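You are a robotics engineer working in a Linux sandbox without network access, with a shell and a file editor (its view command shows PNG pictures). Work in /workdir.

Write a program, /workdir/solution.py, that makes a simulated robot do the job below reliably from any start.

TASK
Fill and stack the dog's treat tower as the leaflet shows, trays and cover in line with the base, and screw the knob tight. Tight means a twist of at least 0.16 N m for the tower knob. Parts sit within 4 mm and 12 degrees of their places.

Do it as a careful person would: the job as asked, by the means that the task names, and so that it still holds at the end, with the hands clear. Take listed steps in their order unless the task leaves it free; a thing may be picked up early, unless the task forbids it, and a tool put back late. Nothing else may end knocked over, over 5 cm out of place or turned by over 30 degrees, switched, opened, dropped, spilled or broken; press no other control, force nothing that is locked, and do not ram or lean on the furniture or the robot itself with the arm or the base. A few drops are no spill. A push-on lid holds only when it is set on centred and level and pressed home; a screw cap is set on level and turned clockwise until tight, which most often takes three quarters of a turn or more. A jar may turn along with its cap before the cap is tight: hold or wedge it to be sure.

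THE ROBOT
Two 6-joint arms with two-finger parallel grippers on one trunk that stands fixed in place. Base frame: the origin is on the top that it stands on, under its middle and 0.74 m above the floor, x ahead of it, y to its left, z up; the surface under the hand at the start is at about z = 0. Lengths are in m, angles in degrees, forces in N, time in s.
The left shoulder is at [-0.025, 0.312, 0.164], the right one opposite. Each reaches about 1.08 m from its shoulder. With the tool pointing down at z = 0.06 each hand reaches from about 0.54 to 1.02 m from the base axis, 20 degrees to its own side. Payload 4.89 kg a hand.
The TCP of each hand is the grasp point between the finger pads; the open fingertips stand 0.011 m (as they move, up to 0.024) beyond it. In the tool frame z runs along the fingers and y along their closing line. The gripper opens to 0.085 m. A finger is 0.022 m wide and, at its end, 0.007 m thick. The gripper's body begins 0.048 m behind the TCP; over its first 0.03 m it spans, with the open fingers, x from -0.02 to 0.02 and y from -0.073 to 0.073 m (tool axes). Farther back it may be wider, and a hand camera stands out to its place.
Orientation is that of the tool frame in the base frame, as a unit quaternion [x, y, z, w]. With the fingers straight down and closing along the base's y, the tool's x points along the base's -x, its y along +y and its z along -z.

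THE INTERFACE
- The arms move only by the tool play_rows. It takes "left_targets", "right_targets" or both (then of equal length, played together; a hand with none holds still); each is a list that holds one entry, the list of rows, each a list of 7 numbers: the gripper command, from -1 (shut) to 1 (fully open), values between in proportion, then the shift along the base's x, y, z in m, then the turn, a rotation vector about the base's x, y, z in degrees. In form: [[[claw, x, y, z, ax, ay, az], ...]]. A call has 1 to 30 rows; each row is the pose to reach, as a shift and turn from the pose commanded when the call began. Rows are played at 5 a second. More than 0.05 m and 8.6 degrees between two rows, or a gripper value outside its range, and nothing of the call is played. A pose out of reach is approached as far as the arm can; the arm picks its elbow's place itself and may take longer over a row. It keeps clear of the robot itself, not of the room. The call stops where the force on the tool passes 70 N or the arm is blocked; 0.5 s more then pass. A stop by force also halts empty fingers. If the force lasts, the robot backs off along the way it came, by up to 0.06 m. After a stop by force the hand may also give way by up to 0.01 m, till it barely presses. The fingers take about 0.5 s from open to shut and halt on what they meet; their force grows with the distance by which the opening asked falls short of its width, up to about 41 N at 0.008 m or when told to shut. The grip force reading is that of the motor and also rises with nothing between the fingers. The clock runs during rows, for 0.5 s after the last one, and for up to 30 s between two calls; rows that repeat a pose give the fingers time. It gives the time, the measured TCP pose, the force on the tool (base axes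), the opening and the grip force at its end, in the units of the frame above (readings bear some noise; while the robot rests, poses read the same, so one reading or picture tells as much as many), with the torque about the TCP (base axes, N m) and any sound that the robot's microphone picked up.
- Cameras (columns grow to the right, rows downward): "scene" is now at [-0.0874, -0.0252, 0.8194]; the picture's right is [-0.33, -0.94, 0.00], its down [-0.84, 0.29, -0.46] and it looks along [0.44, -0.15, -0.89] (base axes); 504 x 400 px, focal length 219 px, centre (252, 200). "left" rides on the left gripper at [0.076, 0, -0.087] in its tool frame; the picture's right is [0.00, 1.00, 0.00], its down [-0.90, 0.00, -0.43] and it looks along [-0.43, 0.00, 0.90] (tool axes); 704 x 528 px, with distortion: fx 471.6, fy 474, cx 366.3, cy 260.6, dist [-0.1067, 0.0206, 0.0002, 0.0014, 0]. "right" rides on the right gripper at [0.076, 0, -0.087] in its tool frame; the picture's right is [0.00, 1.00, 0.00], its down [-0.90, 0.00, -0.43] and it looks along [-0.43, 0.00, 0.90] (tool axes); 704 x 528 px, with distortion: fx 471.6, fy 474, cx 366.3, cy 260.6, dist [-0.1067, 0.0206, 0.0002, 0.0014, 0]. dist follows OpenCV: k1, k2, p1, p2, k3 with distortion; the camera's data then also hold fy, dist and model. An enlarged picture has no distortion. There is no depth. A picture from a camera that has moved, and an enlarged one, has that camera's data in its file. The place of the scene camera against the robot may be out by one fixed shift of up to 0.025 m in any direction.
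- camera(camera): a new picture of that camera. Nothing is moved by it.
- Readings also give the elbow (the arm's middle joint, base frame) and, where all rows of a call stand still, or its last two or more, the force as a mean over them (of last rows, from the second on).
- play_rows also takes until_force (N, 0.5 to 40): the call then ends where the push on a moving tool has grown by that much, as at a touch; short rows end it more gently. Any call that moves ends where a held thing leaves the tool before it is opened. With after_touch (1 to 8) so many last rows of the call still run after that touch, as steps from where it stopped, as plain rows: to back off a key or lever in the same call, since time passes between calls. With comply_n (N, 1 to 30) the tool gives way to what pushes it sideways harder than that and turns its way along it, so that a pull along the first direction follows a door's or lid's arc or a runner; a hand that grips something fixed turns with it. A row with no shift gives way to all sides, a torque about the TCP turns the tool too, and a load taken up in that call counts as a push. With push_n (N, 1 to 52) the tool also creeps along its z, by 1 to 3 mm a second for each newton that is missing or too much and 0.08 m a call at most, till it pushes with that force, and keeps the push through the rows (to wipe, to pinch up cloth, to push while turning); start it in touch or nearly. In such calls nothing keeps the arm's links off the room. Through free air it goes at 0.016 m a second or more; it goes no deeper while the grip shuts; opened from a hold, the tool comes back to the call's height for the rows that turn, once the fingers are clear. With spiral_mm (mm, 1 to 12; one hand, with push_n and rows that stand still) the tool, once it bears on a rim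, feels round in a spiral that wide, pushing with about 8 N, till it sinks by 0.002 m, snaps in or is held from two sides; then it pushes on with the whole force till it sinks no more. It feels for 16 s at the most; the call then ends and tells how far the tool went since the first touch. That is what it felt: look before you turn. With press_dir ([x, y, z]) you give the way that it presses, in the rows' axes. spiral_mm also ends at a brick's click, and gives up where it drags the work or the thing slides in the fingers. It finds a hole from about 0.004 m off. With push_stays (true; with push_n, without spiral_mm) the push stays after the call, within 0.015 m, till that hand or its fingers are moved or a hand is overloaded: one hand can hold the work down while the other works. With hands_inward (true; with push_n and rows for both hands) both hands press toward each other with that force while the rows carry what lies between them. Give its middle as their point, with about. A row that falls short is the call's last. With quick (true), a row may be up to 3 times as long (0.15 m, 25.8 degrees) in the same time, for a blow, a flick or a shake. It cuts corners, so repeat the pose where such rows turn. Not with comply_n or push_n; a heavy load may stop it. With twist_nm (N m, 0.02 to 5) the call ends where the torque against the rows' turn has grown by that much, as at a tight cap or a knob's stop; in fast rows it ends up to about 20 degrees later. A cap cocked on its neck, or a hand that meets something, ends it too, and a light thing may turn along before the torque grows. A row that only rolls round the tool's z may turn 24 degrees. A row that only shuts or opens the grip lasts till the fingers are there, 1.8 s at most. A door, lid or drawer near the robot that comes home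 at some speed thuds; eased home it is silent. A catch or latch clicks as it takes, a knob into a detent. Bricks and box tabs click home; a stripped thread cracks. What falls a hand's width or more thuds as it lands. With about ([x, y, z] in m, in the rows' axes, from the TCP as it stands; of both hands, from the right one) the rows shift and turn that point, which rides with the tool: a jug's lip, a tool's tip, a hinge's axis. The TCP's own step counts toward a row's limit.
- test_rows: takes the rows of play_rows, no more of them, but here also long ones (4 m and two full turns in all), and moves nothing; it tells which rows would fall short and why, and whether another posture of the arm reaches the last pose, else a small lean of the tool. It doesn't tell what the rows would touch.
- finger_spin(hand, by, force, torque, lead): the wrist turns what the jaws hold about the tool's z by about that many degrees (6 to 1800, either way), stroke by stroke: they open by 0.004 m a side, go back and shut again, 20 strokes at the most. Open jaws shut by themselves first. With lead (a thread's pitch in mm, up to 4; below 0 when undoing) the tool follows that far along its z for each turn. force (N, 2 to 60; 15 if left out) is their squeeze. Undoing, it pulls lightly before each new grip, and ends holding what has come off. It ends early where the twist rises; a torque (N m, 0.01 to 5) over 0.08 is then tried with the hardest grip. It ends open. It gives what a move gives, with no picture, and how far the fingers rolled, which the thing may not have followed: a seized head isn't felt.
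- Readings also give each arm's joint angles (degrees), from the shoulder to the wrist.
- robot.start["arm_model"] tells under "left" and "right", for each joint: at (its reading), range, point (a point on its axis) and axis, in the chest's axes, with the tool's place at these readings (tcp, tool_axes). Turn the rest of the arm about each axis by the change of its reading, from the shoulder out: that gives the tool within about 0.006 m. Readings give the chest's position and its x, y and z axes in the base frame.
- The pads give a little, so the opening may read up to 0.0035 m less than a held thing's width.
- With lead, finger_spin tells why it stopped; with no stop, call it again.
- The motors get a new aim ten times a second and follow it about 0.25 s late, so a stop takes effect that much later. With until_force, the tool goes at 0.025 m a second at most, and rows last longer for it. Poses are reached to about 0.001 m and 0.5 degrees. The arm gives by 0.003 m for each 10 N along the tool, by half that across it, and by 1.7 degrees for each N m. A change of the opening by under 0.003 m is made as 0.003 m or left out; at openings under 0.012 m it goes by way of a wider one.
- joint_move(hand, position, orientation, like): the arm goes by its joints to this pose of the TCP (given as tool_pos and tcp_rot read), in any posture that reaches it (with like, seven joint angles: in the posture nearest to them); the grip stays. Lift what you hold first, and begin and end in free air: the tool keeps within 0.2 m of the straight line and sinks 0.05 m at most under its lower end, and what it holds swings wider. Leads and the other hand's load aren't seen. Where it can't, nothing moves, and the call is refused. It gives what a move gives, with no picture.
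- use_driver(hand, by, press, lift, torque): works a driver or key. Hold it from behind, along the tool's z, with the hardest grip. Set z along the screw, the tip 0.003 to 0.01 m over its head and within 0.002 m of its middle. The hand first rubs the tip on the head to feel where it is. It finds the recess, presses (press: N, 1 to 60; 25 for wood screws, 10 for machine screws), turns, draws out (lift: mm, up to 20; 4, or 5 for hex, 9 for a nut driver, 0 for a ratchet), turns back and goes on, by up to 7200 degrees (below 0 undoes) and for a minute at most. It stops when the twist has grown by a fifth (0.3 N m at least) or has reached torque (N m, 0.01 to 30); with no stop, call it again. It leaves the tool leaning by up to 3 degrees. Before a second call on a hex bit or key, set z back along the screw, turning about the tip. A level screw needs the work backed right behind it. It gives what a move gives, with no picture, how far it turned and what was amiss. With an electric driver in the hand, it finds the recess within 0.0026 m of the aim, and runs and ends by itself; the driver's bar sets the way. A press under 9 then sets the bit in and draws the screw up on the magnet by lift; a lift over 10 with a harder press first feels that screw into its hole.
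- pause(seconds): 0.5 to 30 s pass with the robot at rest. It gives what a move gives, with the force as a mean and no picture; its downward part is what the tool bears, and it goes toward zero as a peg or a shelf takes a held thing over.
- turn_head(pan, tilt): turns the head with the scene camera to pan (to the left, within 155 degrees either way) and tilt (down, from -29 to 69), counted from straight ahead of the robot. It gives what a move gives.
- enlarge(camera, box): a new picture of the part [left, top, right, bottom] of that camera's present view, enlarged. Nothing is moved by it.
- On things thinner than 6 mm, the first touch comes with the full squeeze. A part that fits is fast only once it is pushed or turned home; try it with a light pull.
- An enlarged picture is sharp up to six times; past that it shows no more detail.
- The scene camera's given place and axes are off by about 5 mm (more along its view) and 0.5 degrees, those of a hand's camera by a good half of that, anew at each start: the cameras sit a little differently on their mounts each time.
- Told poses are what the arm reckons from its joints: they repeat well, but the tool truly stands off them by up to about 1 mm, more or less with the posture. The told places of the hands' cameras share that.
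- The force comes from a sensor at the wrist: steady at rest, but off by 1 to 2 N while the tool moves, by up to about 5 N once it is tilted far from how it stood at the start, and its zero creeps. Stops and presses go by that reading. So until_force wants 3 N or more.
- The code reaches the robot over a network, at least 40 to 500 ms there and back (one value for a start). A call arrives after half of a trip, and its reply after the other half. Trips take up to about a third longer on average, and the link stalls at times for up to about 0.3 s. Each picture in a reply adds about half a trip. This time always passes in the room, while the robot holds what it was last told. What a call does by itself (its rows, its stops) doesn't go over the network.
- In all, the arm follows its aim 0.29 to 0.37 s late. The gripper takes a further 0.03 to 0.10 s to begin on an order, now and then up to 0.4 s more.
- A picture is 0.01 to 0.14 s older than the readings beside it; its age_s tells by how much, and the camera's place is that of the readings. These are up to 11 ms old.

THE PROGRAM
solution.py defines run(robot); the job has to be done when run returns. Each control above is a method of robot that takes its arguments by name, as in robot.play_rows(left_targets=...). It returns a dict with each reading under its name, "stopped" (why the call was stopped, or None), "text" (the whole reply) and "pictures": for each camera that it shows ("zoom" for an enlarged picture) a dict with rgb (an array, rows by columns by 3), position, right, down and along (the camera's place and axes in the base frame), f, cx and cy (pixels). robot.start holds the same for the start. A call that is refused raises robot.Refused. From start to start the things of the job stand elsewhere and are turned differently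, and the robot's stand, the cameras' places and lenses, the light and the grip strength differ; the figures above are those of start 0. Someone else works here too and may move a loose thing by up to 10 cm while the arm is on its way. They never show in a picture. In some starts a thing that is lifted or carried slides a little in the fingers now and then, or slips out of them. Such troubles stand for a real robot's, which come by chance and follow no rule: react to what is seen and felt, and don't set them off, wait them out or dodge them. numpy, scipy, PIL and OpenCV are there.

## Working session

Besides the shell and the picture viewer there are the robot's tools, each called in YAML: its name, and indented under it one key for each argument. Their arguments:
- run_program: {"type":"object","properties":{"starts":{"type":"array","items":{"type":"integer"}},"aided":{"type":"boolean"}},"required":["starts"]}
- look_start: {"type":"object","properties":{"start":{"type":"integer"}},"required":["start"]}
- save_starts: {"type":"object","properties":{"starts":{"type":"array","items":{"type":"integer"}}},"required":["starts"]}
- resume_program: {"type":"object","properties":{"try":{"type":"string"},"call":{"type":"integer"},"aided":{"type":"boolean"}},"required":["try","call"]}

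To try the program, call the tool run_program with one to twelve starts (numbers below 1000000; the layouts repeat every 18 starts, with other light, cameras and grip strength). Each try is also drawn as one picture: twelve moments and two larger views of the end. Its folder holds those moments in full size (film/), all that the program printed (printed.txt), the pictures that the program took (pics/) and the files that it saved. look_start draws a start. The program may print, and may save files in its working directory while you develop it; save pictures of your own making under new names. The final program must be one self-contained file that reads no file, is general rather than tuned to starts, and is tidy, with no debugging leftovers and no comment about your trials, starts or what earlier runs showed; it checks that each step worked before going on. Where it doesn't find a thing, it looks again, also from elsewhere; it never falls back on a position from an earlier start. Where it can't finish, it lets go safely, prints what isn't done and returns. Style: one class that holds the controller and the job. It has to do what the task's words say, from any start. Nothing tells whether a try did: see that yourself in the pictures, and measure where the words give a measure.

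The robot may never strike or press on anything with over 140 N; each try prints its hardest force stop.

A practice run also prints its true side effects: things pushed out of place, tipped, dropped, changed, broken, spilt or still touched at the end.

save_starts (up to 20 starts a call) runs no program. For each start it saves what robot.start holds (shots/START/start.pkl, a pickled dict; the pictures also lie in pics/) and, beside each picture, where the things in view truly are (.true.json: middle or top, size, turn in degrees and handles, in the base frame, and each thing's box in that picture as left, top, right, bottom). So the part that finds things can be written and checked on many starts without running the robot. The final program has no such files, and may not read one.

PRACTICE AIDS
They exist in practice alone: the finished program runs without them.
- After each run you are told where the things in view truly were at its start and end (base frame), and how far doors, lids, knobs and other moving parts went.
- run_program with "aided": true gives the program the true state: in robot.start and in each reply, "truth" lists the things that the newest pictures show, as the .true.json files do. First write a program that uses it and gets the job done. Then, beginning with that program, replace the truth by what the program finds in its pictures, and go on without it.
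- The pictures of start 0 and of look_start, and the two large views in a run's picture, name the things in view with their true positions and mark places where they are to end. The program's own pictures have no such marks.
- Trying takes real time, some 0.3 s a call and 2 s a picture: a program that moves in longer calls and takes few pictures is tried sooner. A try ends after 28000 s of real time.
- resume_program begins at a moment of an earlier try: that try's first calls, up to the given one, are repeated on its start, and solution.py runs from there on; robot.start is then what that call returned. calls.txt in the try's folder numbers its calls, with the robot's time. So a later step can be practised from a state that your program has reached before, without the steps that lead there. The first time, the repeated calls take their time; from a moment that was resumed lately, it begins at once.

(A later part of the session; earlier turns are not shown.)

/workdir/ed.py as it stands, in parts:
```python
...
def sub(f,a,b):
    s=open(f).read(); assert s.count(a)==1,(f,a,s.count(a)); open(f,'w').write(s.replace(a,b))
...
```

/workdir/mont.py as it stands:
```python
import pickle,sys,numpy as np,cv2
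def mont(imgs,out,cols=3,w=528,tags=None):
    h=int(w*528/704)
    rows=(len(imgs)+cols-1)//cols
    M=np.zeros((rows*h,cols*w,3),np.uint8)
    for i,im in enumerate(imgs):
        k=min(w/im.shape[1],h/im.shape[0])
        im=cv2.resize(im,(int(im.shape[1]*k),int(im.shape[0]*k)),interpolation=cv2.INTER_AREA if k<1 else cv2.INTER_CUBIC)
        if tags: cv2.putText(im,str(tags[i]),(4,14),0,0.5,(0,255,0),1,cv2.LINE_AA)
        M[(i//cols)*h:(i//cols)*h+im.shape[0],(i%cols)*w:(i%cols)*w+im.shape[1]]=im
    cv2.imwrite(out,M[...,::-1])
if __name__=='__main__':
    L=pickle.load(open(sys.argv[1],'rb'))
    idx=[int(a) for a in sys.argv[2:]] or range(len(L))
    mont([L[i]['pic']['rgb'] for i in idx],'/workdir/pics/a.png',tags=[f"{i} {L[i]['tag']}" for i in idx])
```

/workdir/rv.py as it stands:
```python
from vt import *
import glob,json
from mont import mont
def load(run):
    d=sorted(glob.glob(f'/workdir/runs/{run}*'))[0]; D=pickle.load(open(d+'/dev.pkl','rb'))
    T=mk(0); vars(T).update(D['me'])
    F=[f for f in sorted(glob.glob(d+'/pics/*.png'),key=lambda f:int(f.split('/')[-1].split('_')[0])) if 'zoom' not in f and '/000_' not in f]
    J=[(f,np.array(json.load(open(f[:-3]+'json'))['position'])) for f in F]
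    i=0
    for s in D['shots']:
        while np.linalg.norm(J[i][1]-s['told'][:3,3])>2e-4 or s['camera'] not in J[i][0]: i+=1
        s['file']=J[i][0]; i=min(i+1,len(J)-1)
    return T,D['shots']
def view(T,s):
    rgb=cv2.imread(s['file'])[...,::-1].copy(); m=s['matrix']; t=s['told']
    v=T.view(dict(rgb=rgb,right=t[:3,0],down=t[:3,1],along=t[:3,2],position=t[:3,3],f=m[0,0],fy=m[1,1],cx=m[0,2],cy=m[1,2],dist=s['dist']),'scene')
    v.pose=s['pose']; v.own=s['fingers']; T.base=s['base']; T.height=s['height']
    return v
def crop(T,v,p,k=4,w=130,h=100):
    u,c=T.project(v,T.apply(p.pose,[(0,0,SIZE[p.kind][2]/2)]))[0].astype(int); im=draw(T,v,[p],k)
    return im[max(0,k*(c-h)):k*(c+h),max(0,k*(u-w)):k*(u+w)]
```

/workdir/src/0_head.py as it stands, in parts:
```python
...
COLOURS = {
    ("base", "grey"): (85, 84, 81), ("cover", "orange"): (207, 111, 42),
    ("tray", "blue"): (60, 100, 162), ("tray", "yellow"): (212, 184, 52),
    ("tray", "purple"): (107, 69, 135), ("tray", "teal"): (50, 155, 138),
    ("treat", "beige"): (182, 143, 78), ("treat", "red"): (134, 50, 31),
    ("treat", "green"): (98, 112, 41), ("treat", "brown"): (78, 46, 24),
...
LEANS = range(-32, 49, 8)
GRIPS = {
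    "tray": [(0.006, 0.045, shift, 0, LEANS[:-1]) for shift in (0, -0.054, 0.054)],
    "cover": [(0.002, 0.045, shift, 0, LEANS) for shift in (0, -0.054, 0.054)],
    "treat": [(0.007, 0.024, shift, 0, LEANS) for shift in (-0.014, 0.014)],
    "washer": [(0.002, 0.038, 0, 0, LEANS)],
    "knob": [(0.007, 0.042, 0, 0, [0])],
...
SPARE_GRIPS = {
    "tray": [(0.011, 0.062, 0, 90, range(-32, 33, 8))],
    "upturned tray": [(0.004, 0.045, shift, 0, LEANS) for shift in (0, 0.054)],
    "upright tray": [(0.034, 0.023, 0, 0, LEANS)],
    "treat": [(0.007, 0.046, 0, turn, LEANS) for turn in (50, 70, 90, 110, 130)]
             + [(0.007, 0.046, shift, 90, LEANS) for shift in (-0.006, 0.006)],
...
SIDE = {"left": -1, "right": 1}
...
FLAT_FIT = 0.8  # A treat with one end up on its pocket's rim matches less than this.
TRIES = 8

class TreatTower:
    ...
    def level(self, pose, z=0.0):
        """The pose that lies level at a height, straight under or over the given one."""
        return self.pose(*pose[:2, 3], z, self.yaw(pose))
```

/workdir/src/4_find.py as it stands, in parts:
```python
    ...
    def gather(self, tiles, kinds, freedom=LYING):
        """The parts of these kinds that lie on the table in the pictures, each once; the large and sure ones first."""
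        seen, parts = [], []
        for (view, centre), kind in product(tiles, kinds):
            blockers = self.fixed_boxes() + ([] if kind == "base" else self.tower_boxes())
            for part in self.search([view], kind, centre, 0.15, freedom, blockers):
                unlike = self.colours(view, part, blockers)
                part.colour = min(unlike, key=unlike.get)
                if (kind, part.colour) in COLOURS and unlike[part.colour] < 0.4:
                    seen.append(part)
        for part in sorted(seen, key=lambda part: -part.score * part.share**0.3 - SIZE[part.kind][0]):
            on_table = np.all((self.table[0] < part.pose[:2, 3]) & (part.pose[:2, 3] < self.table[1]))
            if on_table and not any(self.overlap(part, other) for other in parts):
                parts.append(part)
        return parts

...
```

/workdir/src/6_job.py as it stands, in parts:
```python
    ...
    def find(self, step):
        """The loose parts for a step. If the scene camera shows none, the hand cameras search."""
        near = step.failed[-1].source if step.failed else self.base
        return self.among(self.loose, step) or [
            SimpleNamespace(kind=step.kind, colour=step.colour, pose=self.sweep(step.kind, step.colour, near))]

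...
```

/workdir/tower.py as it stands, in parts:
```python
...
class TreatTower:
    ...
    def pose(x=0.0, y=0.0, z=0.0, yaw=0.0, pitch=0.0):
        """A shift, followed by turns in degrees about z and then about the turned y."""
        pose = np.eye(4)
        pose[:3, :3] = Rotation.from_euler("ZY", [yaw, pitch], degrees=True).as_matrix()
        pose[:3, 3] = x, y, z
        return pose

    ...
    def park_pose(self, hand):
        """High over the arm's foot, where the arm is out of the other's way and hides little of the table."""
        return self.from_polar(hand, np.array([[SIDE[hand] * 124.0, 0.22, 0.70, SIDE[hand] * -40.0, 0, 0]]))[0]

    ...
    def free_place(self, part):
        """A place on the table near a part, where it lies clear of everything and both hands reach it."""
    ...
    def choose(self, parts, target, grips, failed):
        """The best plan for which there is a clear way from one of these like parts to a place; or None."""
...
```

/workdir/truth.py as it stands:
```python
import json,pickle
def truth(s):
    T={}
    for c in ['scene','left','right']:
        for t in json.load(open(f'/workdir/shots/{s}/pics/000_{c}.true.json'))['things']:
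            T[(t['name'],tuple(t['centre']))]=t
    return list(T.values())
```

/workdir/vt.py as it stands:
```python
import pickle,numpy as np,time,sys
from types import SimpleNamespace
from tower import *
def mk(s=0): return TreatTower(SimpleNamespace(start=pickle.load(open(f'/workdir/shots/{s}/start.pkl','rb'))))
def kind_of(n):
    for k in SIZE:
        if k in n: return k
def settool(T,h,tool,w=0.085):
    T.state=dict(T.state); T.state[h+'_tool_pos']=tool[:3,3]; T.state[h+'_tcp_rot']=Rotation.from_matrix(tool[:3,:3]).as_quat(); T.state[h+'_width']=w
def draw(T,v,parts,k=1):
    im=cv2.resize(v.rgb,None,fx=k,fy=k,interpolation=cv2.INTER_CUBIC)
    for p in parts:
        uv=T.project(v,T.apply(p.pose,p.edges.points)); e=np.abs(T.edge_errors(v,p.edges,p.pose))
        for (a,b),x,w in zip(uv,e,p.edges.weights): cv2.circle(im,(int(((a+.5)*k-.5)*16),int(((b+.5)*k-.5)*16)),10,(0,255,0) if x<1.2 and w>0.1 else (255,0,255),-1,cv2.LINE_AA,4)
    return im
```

```bash
cd /workdir; python3 chk.py 042 | cut -c1-220; grep -n "DROP\|TROUBLE\|round\|plan orange\|loose cover" runs/042_start1033/log.txt | cut -c1-260 | tail -42
```

```text
042_start1033 treats 8 max mm 4.2 deg 3 twist []
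      186 380s c74 TROUBLE no red treat lies where one was seen 48.30 [ 570.9 -102.7   51.4]
      289 590s c129 TROUBLE the green treat didn't come up 0.00 [ 446.7 -172.    72.7]
      397 823s c189 TROUBLE the left hand didn't get there (dropped) 0.00 [334.4 166.9 200.6]
      419 858s c192 TROUBLE the left hand didn't get there (dropped) 0.00 [362.5 202.8 201.8]
      454 937s c227 TROUBLE no orange cover lies where one was seen 69.20 [211.5 662.6 134.6]
      516 1101s c267 TROUBLE the fingers met something at the orange cover 59.10 [432.3 132.6  37.7]
      551 1184s c302 TROUBLE no orange cover lies where one was seen 69.20 [574.5 662.4 134.6]
      605 1302s c339 TROUBLE the fingers met something at the orange cover 59.10 [431.3 135.6  38.4]
      645 1393s c376 TROUBLE the fingers met something at the orange cover 59.10 [431.5 130.3  38.5]
      684 1477s c414 TROUBLE the fingers met something at the orange cover 59.10 [431.4 185.1  38. ]
      715 1535s c446 TROUBLE no hand can take the orange cover to its place 85.10 [430.9 186.9 213.7]
042_start1034 treats 8 max mm 3.2 deg 3 twist [646.0, 34.0]
      118 268s c65 TROUBLE the beige treat has turned in the fingers 0.00 [307.3 -47.9 107.8]
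      180 389s c74 TROUBLE the right hand didn't get there (dropped) 0.00 [ 508.3 -529.9   99.2]
      224 507s c121 TROUBLE the right hand didn't get there (the held thing left the tool) 0.00 [ 438.2 -220.6  159. ]
      386 853s c183 TROUBLE the brown treat didn't come up 0.00 [ 445.5 -538.1   73.3]
      473 1067s c244 TROUBLE the left hand didn't get there (the held thing left the tool) 0.00 [ 244.8 -180.2  196.5]
042_start1035 treats 8 max mm 2.0 deg 2 twist [646.0, 30.0]
      179 370s c73 TROUBLE the left hand didn't get there (dropped) 0.00 [292.1  37.8 202.6]
      275 567s c128 TROUBLE no green treat lies where one was seen 48.50 [ 431.7 -331.1   51.8]
      360 745s c185 TROUBLE the right hand didn't get there (dropped) 0.00 [337.4 190.3 133.8]
      425 893s c238 TROUBLE the right hand didn't get there (dropped) 0.00 [319.8  38.8 194.6]
      472 1014s c292 TROUBLE the brown treat didn't lie flat on the table 73.90 [ 419.8 -149.1   89.7]
      535 1148s c346 TROUBLE the right hand didn't get there (dropped) 0.00 [ 499.2 -140.4  108.4]
042_start139 treats 8 max mm 2.0 deg 3 twist [787.0, 52.0]
042_start141 treats 8 max mm 2.2 deg 4 twist [699.0, 72.0]
      123 306s c65 TROUBLE the left hand didn't get there (the held thing left the tool) 0.00 [347.3  21.7 124.4]
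042_start142 treats 8 max mm 1.9 deg 2 twist [647.0, 37.0]
      85 164s c59 TROUBLE the right hand didn't get there (the held thing left the tool) 0.00 [ 298.6 -288.6  109.9]
      121 245s c95 TROUBLE the fingers met something at the blue tray 69.00 [ 278.6 -429.1   29.9]
042_start143 treats 8 max mm 1.7 deg 4 twist [692.0, 54.0]
042_start144 treats 8 max mm 1.8 deg 8 twist [645.0, 37.0]
      131 270s c66 TROUBLE the left hand didn't get there (the held thing left the tool) 0.00 [ 440.8 -355.3  101.4]
042_start145 treats 8 max mm 2.3 deg 4 twist [642.0, 39.0]
042_start150 treats 8 max mm 2.3 deg 3 twist [789.0, 63.0]
      182 372s c72 TROUBLE no red treat lies where one was seen 48.10 [ 302.9 -473.6   51.3]
042_start151 treats 8 max mm 2.2 deg 5 twist [690.0, 61.0]
042_start168 treats 8 max mm 2.1 deg 2 twist [692.0, 54.0]
      235 456s c79 TROUBLE no green treat lies where one was seen 70.50 [ 642.7 -371.4   49.6]
19:78 132s c51   loose cover orange 0.60 1.00 False | err [  8.7 246.3   0. ] 81.6
89:186 380s c74 TROUBLE no red treat lies where one was seen 48.30 [ 570.9 -102.7   51.4]
95:213 401s c102   loose cover orange 0.98 1.00 True | err [0.3 1.3 0. ] 0.1
104:213 401s c102   loose cover orange 0.60 1.00 False | err [-48.1 245.7   0. ] 79.9
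107:220 449s c120 round treat 0.86 False 1 False [ 541.1 -170.8    0.7] 0.62 | err [ 0.2 -0.8  0.7] -0.4
153:289 590s c129 DROP treat [ 459.6 -167.1   41.8] rel base [-284.5 -133.8] h 0.093 [('green bone treat', [0.454, -0.169, 0.008], 20.0, 0), ('green bone treat', [0.331, 0.063, 0.082], -91.0, 0)]
154:289 590s c129 TROUBLE the green treat didn't come up 0.00 [ 446.7 -172.    72.7]
160:315 609s c157   loose cover orange 0.98 1.00 True | err [0.3 1.3 0. ] 0.1
166:315 609s c157   loose cover orange 0.60 1.00 False | err [-355.6  246.    -0. ] 82.5
169:321 654s c179 round treat 0.88 False 1 False [ 453.9 -170.1    1.2] 1.81 | err [-0.2 -0.9  1.2] 0.2
217:397 823s c189 DROP treat [334.9 180.9 169.9] rel base [58.5 -0.2] h 0.116 [('brown bone treat', [0.331, 0.064, 0.105], 85.0, 0), ('brown bone treat', [0.337, 0.177, 0.105], -91.0, 0)]
218:397 823s c189 TROUBLE the left hand didn't get there (dropped) 0.00 [334.4 166.9 200.6]
225:406 833s c192 plan orange cover ('left', -0.054, 0.0, 0.02, 0.016, 0.0) [333.2 122.4 116. ]
232:419 858s c192 DROP cover [396.1 245.2 178.5] rel base [124.5 -59.6] h 0.128 [('orange tower cover', [0.432, 0.186, 0.006], -90.0, 0)]
233:419 858s c192 TROUBLE the left hand didn't get there (dropped) 0.00 [362.5 202.8 201.8]
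238:444 874s c218   loose cover orange 0.61 1.00 True | err [-221.6  530.2   -0. ] 0.6
239:444 874s c218   loose cover orange 0.60 1.00 False | err [143.  530.2   0. ] -1.0
241:451 919s c226 round cover 0.91 False 0 False [431.  186.9   0. ] 0.67 | err [-1.   0.9  0. ] 0.4
242:451 919s c226 plan orange cover ('left', -0.054, 0.0, 0.02, 0.016, 0.0) [333.1 122.  116. ]
243:454 937s c227 TROUBLE no orange cover lies where one was seen 69.20 [211.5 662.6 134.6]
248:478 956s c252   loose cover orange 0.62 1.00 False | err [-221.6  530.    -0. ] 0.6
250:510 1086s c267 plan orange cover ('left', -0.054, 0.0, -0.019, 0.016, 0.0) [480. -70.   0.]
254:516 1101s c267 TROUBLE the fingers met something at the orange cover 59.10 [432.3 132.6  37.7]
259:541 1119s c292   loose cover orange 0.60 1.00 False | err [-221.6  530.1   -0. ] 0.6
260:541 1119s c292   loose cover orange 0.60 1.00 True | err [142.6 530.4   0. ] -0.3
262:548 1166s c301 round cover 0.88 False 0 False [431.  186.6  -0.5] 2.15 | err [-0.7  0.6 -0.5] 0.4
263:548 1166s c301 plan orange cover ('left', -0.054, 0.0, 0.02, 0.016, 0.0) [332.6 122.1 116. ]
264:551 1184s c302 TROUBLE no orange cover lies where one was seen 69.20 [574.5 662.4 134.6]
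269:575 1203s c326   loose cover orange 0.61 1.00 False | err [-221.6  529.9   -0. ] 0.6
271:599 1287s c339 plan orange cover ('left', -0.054, 16.0, -0.015, 0.016, 0.0) [485. -70.   0.]
275:605 1302s c339 TROUBLE the fingers met something at the orange cover 59.10 [431.3 135.6  38.4]
280:630 1320s c365   loose cover orange 0.58 1.00 False | err [-221.6  530.    -0. ] 0.6
282:637 1367s c373 round cover 0.90 False 0 True [431.1 186.7  -0.9] 1.73 | err [-0.7  0.7 -0.9] 0.4
283:639 1377s c375 plan orange cover ('left', -0.054, -16.0, -0.012, 0.016, 0.0) [480. -70.   0.]
287:645 1393s c376 TROUBLE the fingers met something at the orange cover 59.10 [431.5 130.3  38.5]
292:670 1411s c401   loose cover orange 0.60 1.00 False | err [-221.6  530.1   -0. ] 0.4
295:677 1456s c410 round cover 0.90 False 0 True [431.2 186.5   0.2] 1.82 | err [-0.6  0.5  0.2] 0.4
296:679 1467s c413 plan orange cover ('left', 0.0, 8.0, -0.015, 0.016, 0.0) [485. -70.   0.]
300:684 1477s c414 TROUBLE the fingers met something at the orange cover 59.10 [431.4 185.1  38. ]
305:708 1492s c437   loose cover orange 0.60 1.00 True | err [337.5 476.8  -0. ] -0.7
307:715 1535s c445 round cover 0.89 False 0 False [431.1 186.7  -0.1] 1.72 | err [-0.7  0.7 -0.1] 0.4
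308:715 1535s c446 TROUBLE no hand can take the orange cover to its place 85.10 [430.9 186.9 213.7]
```

```bash
cd /workdir; cat > e1.py <<'E'
import glob,pickle,re,numpy as np
from tower import *
seen={}
for d in sorted(glob.glob('runs/0[34]*/dev.pkl')):
    D=pickle.load(open(d,'rb')); s=int(d.split('start')[1].split('/')[0])
    if not D.get('saves'): continue
    sv=D['saves'][min(D['saves'])]; tb=sv['table']
    m=min((min((p.pose[:2,3]-tb[0]).min(),(tb[1]-p.pose[:2,3]).min()),p.colour,p.kind,round(float(p.score),2)) for p in sv['loose'])
    lo=min((round(float(p.score),2),round(float(p.share),2),p.colour,p.kind) for p in sv['loose'])
    seen.setdefault(s%18,[]).append((round(float(m[0]),3),)+m[1:]+(len(sv['loose']),lo))
for k in sorted(seen): print(k,min(seen[k]),[x[4] for x in seen[k]],min(x[5] for x in seen[k]))
E
python3 e1.py
```

```text
0 (0.165, 'green', 'treat', 0.83, 15, (0.76, 1.0, 'brown', 'treat')) [15, 15, 15, 15, 15] (0.76, 1.0, 'brown', 'treat')
1 (0.194, 'yellow', 'tray', 0.97, 15, (0.82, 1.0, 'red', 'knob')) [15, 15, 15, 15, 15] (0.62, 1.0, 'yellow', 'tray')
2 (0.133, 'beige', 'treat', 0.94, 15, (0.78, 1.0, 'white', 'washer')) [15, 15, 15, 15] (0.78, 1.0, 'white', 'washer')
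3 (0.216, 'yellow', 'tray', 1.0, 15, (0.59, 1.0, 'teal', 'tray')) [15, 15, 15, 15] (0.59, 1.0, 'teal', 'tray')
4 (0.173, 'yellow', 'tray', 1.0, 15, (0.58, 0.92, 'blue', 'tray')) [15, 15, 15, 15] (0.58, 0.92, 'blue', 'tray')
5 (0.149, 'yellow', 'tray', 0.84, 15, (0.71, 1.0, 'blue', 'tray')) [15, 15, 15] (0.69, 1.0, 'brown', 'treat')
6 (0.154, 'green', 'treat', 0.92, 15, (0.83, 1.0, 'red', 'knob')) [15, 15, 15, 15, 15, 15] (0.81, 1.0, 'red', 'knob')
7 (0.036, 'orange', 'cover', 0.59, 14, (0.59, 1.0, 'orange', 'cover')) [14, 15, 15, 15, 8, 15, 15] (0.59, 1.0, 'orange', 'cover')
8 (0.178, 'yellow', 'tray', 0.97, 15, (0.73, 1.0, 'purple', 'tray')) [15, 15, 15, 14, 15, 15] (0.72, 1.0, 'purple', 'tray')
9 (0.189, 'red', 'treat', 0.84, 15, (0.84, 1.0, 'red', 'treat')) [15, 15, 15] (0.84, 1.0, 'red', 'treat')
10 (0.198, 'yellow', 'tray', 0.99, 15, (0.6, 1.0, 'purple', 'tray')) [15, 15, 15] (0.6, 1.0, 'purple', 'tray')
11 (0.144, 'brown', 'treat', 0.9, 15, (0.83, 1.0, 'red', 'knob')) [15, 15] (0.83, 1.0, 'red', 'knob')
12 (0.204, 'beige', 'treat', 0.95, 15, (0.81, 1.0, 'red', 'knob')) [15, 15, 15, 15] (0.77, 1.0, 'brown', 'treat')
13 (0.175, 'brown', 'treat', 0.89, 15, (0.77, 1.0, 'brown', 'treat')) [15, 15, 15, 15, 15] (0.7, 1.0, 'brown', 'treat')
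14 (0.205, 'orange', 'cover', 0.99, 15, (0.8, 1.0, 'brown', 'treat')) [15, 15, 15, 15] (0.76, 1.0, 'brown', 'treat')
15 (0.205, 'brown', 'treat', 0.79, 15, (0.79, 1.0, 'brown', 'treat')) [15, 15, 15, 15] (0.79, 1.0, 'brown', 'treat')
16 (0.165, 'yellow', 'tray', 0.98, 15, (0.86, 1.0, 'red', 'knob')) [15, 15, 15, 15, 15] (0.8, 1.0, 'red', 'treat')
17 (0.167, 'green', 'treat', 0.9, 15, (0.82, 1.0, 'orange', 'cover')) [15, 15, 15, 15, 15] (0.82, 1.0, 'orange', 'cover')
```

```bash
cd /workdir; grep -H "loose .* 0\.[56][0-9] .* True" runs/0{36,37,38,41,42}*/log.txt | awk '$1 ~ /:[0-9][0-9]$/' | cut -c1-170 | head -20
```

```text
runs/041_start1031/log.txt:77 137s c58   loose treat brown 0.69 1.00 True | err [-2.   0.5  0. ] -0.9
```

```bash
cd /workdir; python3 - <<'E'
import glob,pickle,numpy as np
from tower import *
from truth import truth
for d in sorted(glob.glob('runs/0[34]*/dev.pkl')):
    D=pickle.load(open(d,'rb')); s=int(d.split('start')[1].split('/')[0])
    if not D.get('saves'): continue
    sv=D['saves'][min(D['saves'])]
    for p in sv['loose']:
        if p.score<0.68:
            t=[t for t in truth(s%18) if p.kind in t['name'] and p.colour in t['name']]
            print(d,min(D['saves']),p.colour,p.kind,round(p.score,2),p.pose[:2,3].round(3),[x['centre'] for x in t])
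E
```

```text
runs/030_start1015/dev.pkl 78 orange cover 0.59 [0.769 0.71 ] [[0.566, 0.47, 0.006]]
runs/031_start73/dev.pkl 109 yellow tray 0.62 [0.14  0.149] [[0.073, 0.228, 0.012]]
runs/031_start75/dev.pkl 101 teal tray 0.59 [0.336 0.173] [[0.331, 0.118, 0.012]]
runs/031_start76/dev.pkl 111 blue tray 0.58 [ 0.485 -0.22 ] [[0.396, -0.229, 0.012]]
runs/031_start82/dev.pkl 107 purple tray 0.6 [0.396 0.136] [[0.218, -0.448, 0.012]]
```

```bash
cd /workdir; python3 - <<'E'
from ed import *
sub('src/4_find.py','''            on_table = np.all((self.table[0] < part.pose[:2, 3]) & (part.pose[:2, 3] < self.table[1]))
''','''            on_table = np.min((self.table - part.pose[:2, 3]) * [[-1], [1]]) > 0.05  # Its edges look like a part's.
''')
sub('src/0_head.py','''    "upturned tray": [(0.004, 0.045, shift, 0, LEANS) for shift in (0, 0.054)],
''','''    "cover": [(0.002, 0.058, shift, 0, LEANS) for shift in (-0.085, 0.085)],
    "upturned tray": [(0.004, 0.045, shift, 0, LEANS) for shift in (0, 0.054)],
''')
sub('src/6_job.py','''        near = step.failed[-1].source if step.failed else self.base
''','''        near = self.level(self.site)
''')
E
./build.sh; python3 mkfinal.py; cat > u2.py <<'E'
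from rv import *
np.set_printoptions(precision=0,suppress=True,linewidth=200)
T,S=load('042_start1033'); T.held=None
for h in SIDE: T.rest[h]=T.park_pose(h)
T.note=lambda *a,**k:None; T.loose=[p for p in T.loose if p.kind!='cover']
p=SimpleNamespace(kind='cover',colour='orange',pose=T.pose(.432,.186,0,-90))
pl=T.choose([p],T.free_place(p),GRIPS['cover']+SPARE_GRIPS['cover'],[]); print(pl.info,pl.opening,(pl.source@pl.grasp)[:3,3]*1e3)
p=SimpleNamespace(kind='cover',colour='orange',pose=T.pose(.45,-.25,0,-90)); T.loose=[]
pl=T.choose([p],T.free_place(p),GRIPS['cover']+SPARE_GRIPS['cover'],[]); print(pl.info,pl.opening)
E
python3 u2.py
```

```text
('left', -0.085, -24, 0.005990487378499446, 0.016, 0) 0.082 [432. 274.  24.]
('left', 0, 0, 0.02, 0.016, 0) 0.069
```

```bash
cd /workdir; grep "SNAP orange" runs/042_start1033/log.txt; n=$(grep "SNAP orange" runs/042_start1033/log.txt | cut -d' ' -f1); echo "042_start1033 $n" > resume.txt; cat resume.txt
```

```text
406 833s c191 SNAP orange cover
042_start1033 406
```

resume_program:
  try: "042_start1033"
  call: 406
  aided: true

```text
start 1033: the program ran to its end; ended at 1705 s after 326 calls; force stops 0; side effects: none; picture: runs/043_start1033/film.png
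truly, at the start (base frame, m): tower base middle [0.333, 0.122, 0.077], turned -92.0 degrees; blue swing tray middle [0.371, -0.152, 0.012], turned -82.0 degrees; beige bone treat middle [0.222, 0.065, 0.008], turned -90.0 degrees; beige bone treat middle [0.161, -0.039, 0.008], turned -121.0 degrees; yellow swing tray middle [0.183, 0.301, 0.012], turned 68.0 degrees; red bone treat middle [0.286, -0.222, 0.008], turned -121.0 degrees; red bone treat middle [0.572, -0.09, 0.008], turned 85.0 degrees; purple swing tray middle [0.486, -0.308, 0.012], turned -3.0 degrees; green bone treat middle [0.459, -0.166, 0.008], turned 21.0 degrees; green bone treat middle [0.468, -0.225, 0.008], turned -140.0 degrees; teal swing tray middle [0.339, 0.38, 0.012], turned -85.0 degrees; brown bone treat middle [0.266, -0.108, 0.008], turned 24.0 degrees; brown bone treat middle [0.492, 0.056, 0.008], turned -36.0 degrees; orange tower cover middle [0.566, 0.47, 0.006], turned -172.0 degrees; thick washer middle [0.465, 0.242, 0.005], turned -180.0 degrees; tower knob middle [0.522, 0.135, 0.014], turned -68.0 degrees
truly, at the end (base frame, m): tower base middle [0.333, 0.123, 0.077], turned -92.0 degrees; blue swing tray middle [0.333, 0.122, 0.036], turned -92.0 degrees; yellow swing tray middle [0.333, 0.123, 0.059], turned 88.0 degrees; purple swing tray middle [0.333, 0.123, 0.082], turned 88.0 degrees; teal swing tray middle [0.333, 0.123, 0.105], turned -92.0 degrees; orange tower cover middle [0.333, 0.123, 0.122], turned -92.0 degrees; thick washer middle [0.333, 0.123, 0.133], turned -179.0 degrees; tower knob middle [0.333, 0.123, 0.153], turned 160.0 degrees
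```

```bash
cd /workdir; grep -n "DROP\|TROUBLE\|round\|plan \|loose cover\|grip" runs/043_start1033/log.txt | cut -c1-230
```

```text
2:406 0s c1 plan orange cover ('left', -0.054, 0.0, 0.02, 0.016, 0.0) [333.2 122.4 116. ]
7:413 847s c2 grip 45.30 36.30
9:419 858s c2 DROP cover [396.4 244.9 178.5] rel base [124.2 -59.9] h 0.128 [('orange tower cover', [0.441, 0.205, 0.013], -83.0, 169)]
10:419 858s c2 TROUBLE the left hand didn't get there (dropped) 0.00 [362.6 203.  202.3]
14:444 874s c29   loose cover orange 0.59 1.00 True | err [133.7 511.5  -7. ] -7.7
15:444 874s c29   loose cover orange 0.60 0.67 False | err [ 5.7  1.7 -7. ] -1.3
17:451 920s c38 round cover 0.89 True 0 False [441.3 205.4   6.5] 9.36 | err [-0.7  0.2 -0.5] -0.2
18:451 920s c39 plan orange cover ('left', -0.054, 0.0, 0.02, 0.016, 0.0) [333.2 122.1 116. ]
19:454 940s c39 TROUBLE no orange cover lies where one was seen 69.20 [574.5 662.5 134.3]
23:478 959s c67   loose cover orange 0.61 1.00 True | err [-230.6  511.    -7. ] -6.5
24:478 959s c67   loose cover orange 0.60 1.00 False | err [133.9 511.2  -7. ] -7.8
25:478 959s c67   loose cover orange 0.62 0.66 False | err [ 5.7  1.7 -7. ] -1.2
27:486 1013s c77 plan orange cover ('left', -0.054, 0.0, 0.02, 0.016, 0.0) [333.5 122.2 116. ]
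28:489 1032s c78 TROUBLE no orange cover lies where one was seen 69.20 [210.2 662.1 133.6]
32:513 1051s c105   loose cover orange 0.60 1.00 False | err [-230.6  510.9   -7. ] -6.4
33:513 1051s c105   loose cover orange 0.60 0.67 True | err [ 5.7  1.7 -7. ] -1.2
35:520 1103s c116 plan orange cover ('left', -0.054, 0.0, 0.005, 0.016, 0.0) [333.3 122.3 116. ]
39:525 1124s c116 TROUBLE the fingers met something at the orange cover 69.70 [434.4 254.9  40.4]
43:549 1139s c144   loose cover orange 0.60 1.00 False | err [-230.5  511.    -7. ] -6.6
44:549 1139s c144   loose cover orange 0.59 1.00 False | err [133.8 511.4  -7. ] -7.8
45:549 1139s c144   loose cover orange 0.60 0.67 True | err [ 5.7  1.7 -7. ] -1.3
47:556 1188s c153 round cover 0.75 True 1 False [440.5 205.3   3.8] 2.04 | err [-0.6  0.1 -3.2] -0.2
48:556 1188s c155 plan orange cover ('left', -0.085, -16.0, 0.02, 0.016, 0.0) [480. -70.   0.]
53:563 1210s c156 grip 58.90 36.20
55:569 1226s c156 TROUBLE the orange cover didn't lie flat on the table 85.10 [480.3  17.7  90.2]
58:593 1240s c184   loose cover orange 0.98 1.00 True | err [-0.1 -0.3  0. ] -0.5
61:593 1240s c184   loose cover orange 0.60 0.79 False | err [221.6 583.    0. ] -3.1
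63:600 1290s c194 round cover 0.85 False 1 False [478.3 -67.6   0.4] 1.17 | err [0.1 0.4 0.4] -0.3
64:600 1290s c195 plan orange cover ('left', -0.054, 0.0, 0.02, 0.016, 0.0) [333.4 122.4 116. ]
69:607 1311s c196 grip 45.30 36.90
78:621 1336s c201 plan white washer ('left', 0.0, 0.0, 0.02, 0.011, 0.0) [333.  122.2 128. ]
83:629 1354s c201 grip 38.00 36.60
85:635 1363s c202 DROP washer [391.3 275.9 178.2] rel base [155.1 -54.5] h 0.128 [('thick washer', [0.395, 0.274, 0.005], -178.0, 0)]
86:635 1363s c202 TROUBLE the left hand didn't get there (dropped) 0.00 [391.6 275.7 202.8]
91:659 1378s c229   loose cover orange 0.58 1.00 False | err [-123.6  594.1 -116. ] 1.5
93:666 1427s c237 plan white washer ('left', 0.0, -16.0, 0.02, 0.011, 0.0) [333.4 122.3 128. ]
98:673 1444s c237 grip 38.00 37.20
106:685 1464s c238 plan red knob ('left', 0.0, 0.0, 0.02, 0.016, 0.0) [333.  122.2 138. ]
111:692 1476s c239 grip 41.60 37.00
```

```bash
cd /workdir; cat > u3.py <<'E'
from rv import *
T,S=load('043_start1033'); print(T.table,[(s['n'],s['camera']) for s in S][:40])
E
python3 u3.py; ls runs/043_start1033/pics | head -30
```

```text
[[-0.075 -0.54 ]
 [ 0.81   0.84 ]] [(408, 'left'), (410, 'left'), (412, 'left'), (415, 'left'), (419, 'left'), (420, 'left'), (424, 'left'), (426, 'left'), (429, 'scene'), (447, 'left'), (449, 'left'), (451, 'left'), (454, 'left'), (455, 'left'), (458, 'left'), (460, 'left'), (463, 'scene'), (482, 'left'), (484, 'left'), (486, 'left'), (489, 'left'), (490, 'left'), (493, 'left'), (495, 'left'), (498, 'scene'), (516, 'left'), (518, 'left'), (520, 'left'), (522, 'left'), (524, 'left'), (526, 'left'), (530, 'left'), (532, 'left'), (534, 'scene'), (552, 'left'), (554, 'left'), (556, 'left'), (558, 'left'), (560, 'left'), (562, 'left')]
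448_left.json
448_left.png
450_left.json
450_left.png
452_left.json
452_left.png
454_left.json
454_left.png
458_left.json
458_left.png
462_left.json
462_left.png
463_left.json
463_left.png
467_left.json
467_left.png
469_left.json
469_left.png
472_scene.json
472_scene.png
473_zoom.json
473_zoom.png
474_zoom.json
474_zoom.png
475_zoom.json
475_zoom.png
476_zoom.json
476_zoom.png
477_zoom.json
477_zoom.png
```

```bash
cd /workdir; cat > u3.py <<'E'
from rv import *
T,S=load('043_start1033'); ims=[]
for n in (429,454,447,522):
    s=[s for s in S if s['n']==n][0]; ims.append(cv2.resize(cv2.imread(s['file']),(800,600)))
cv2.imwrite('pics/a.png',np.vstack([np.hstack(ims[:2]),np.hstack(ims[2:])]))
E
python3 u3.py
```

```text
(no output)
```

View /workdir/pics/a.png

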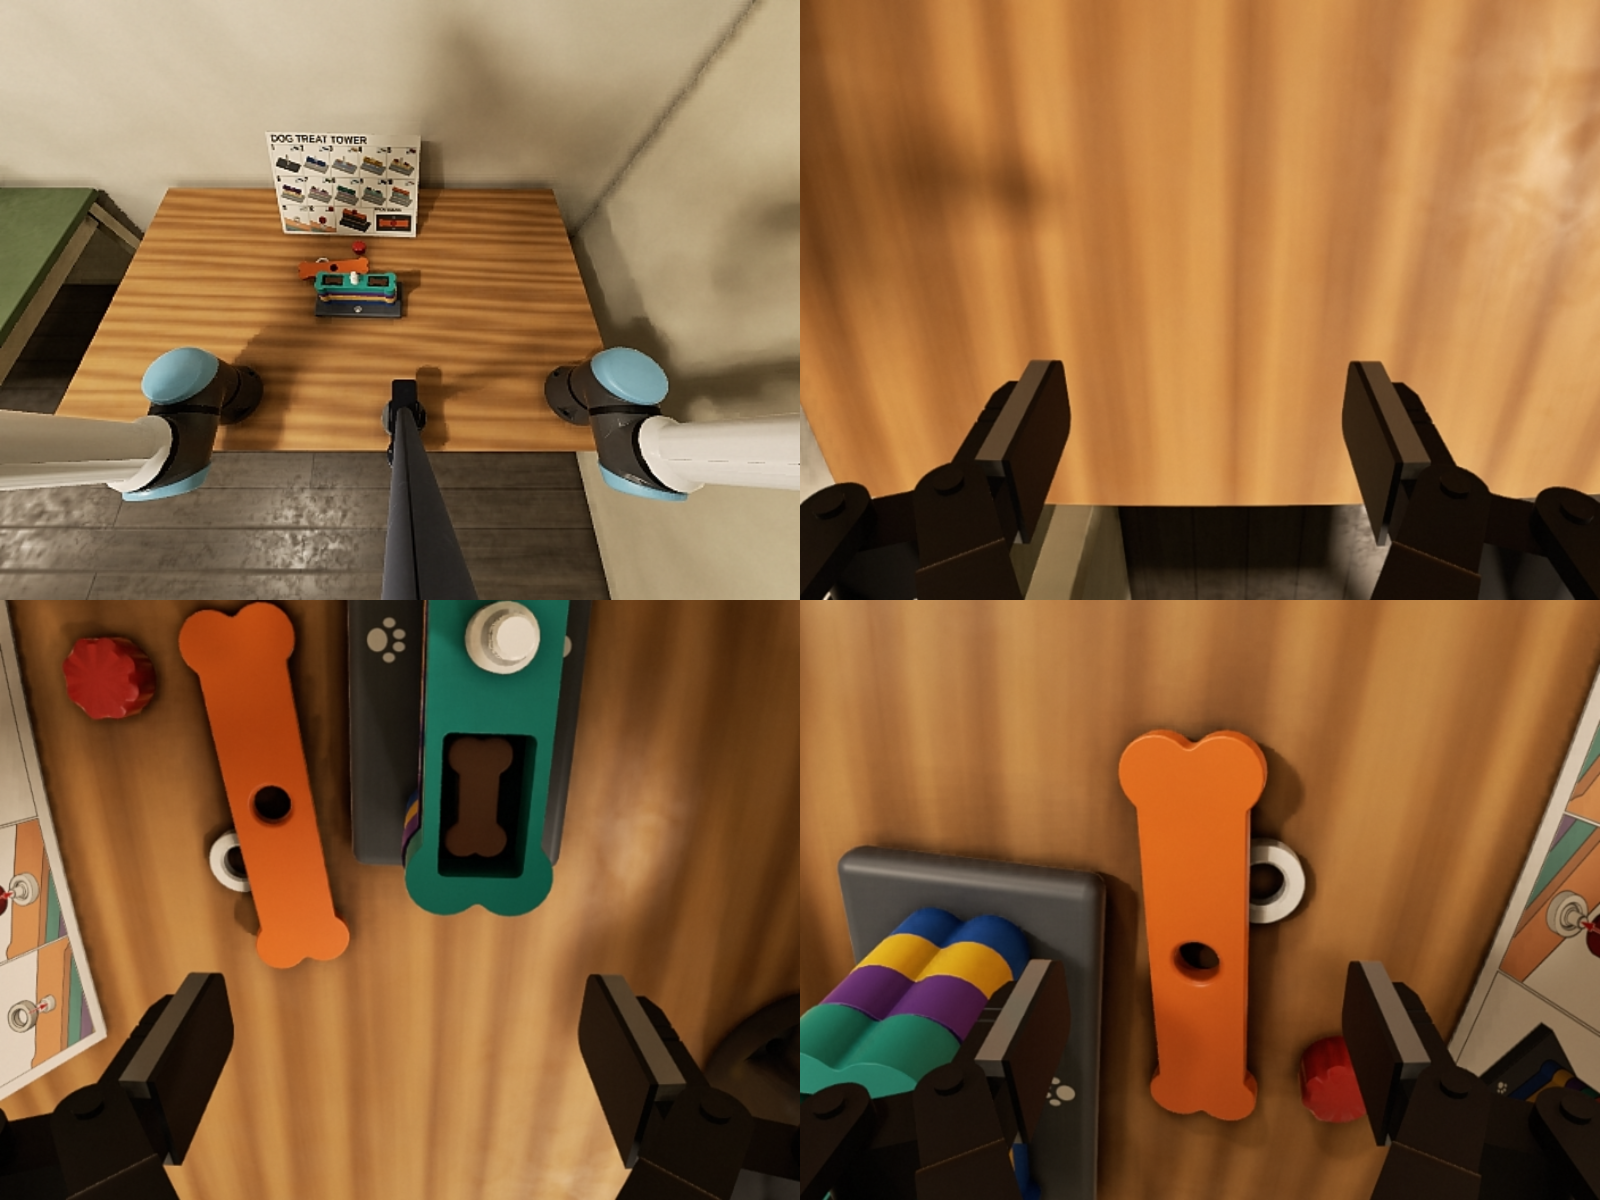

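```bash
cd /workdir; python3 - <<'E'
from ed import *
sub('src/4_find.py','''            on_table = np.min((self.table - part.pose[:2, 3]) * [[-1], [1]]) > 0.05  # Its edges look like a part's.
''','''            on_table = np.all((self.table[0] < part.pose[:2, 3]) & (part.pose[:2, 3] < self.table[1]))
''')
sub('src/4_find.py','''                if (kind, part.colour) in COLOURS and unlike[part.colour] < 0.4:
''','''                grain = kind == "cover" and part.score < COVER_FIT
                if (kind, part.colour) in COLOURS and unlike[part.colour] < 0.4 and not grain:
''')
sub('src/0_head.py','''TRIES = 8''','''COVER_FIT = 0.7  # The grain of a wooden table, which has the cover's hue, matches less than this.
TRIES = 8''')
E
grep -h "loose cover" runs/0{36,37,38,41,42}*/log.txt | awk '{s=$7; e=($0 ~ /err \[ *-?[0-9]\.[0-9]* +-?[0-9]\./)?"real":"phantom"; print e, s}' | sort | uniq -c | awk '{printf "%s:%s(%s) ", $2,$3,$1}'; echo
./build.sh; python3 mkfinal.py; cp final.py solution.py; wc -l solution.py; python3 -m pyflakes solution.py 2>&1 | head; rm -rf src_044; cp -r src src_044
```

```text
phantom:0.58(18) phantom:0.59(28) phantom:0.60(27) phantom:0.61(12) phantom:0.62(7) phantom:0.63(5) phantom:0.64(2) phantom:0.65(1) phantom:0.77(1) real:0.88(3) real:0.89(3) real:0.90(2) real:0.91(7) real:0.92(5) real:0.94(1) real:0.95(24) real:0.96(12) real:0.97(44) real:0.98(73) real:0.99(71) real:1.00(8) 
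1485 solution.py
python3.13: No module named pyflakes
```

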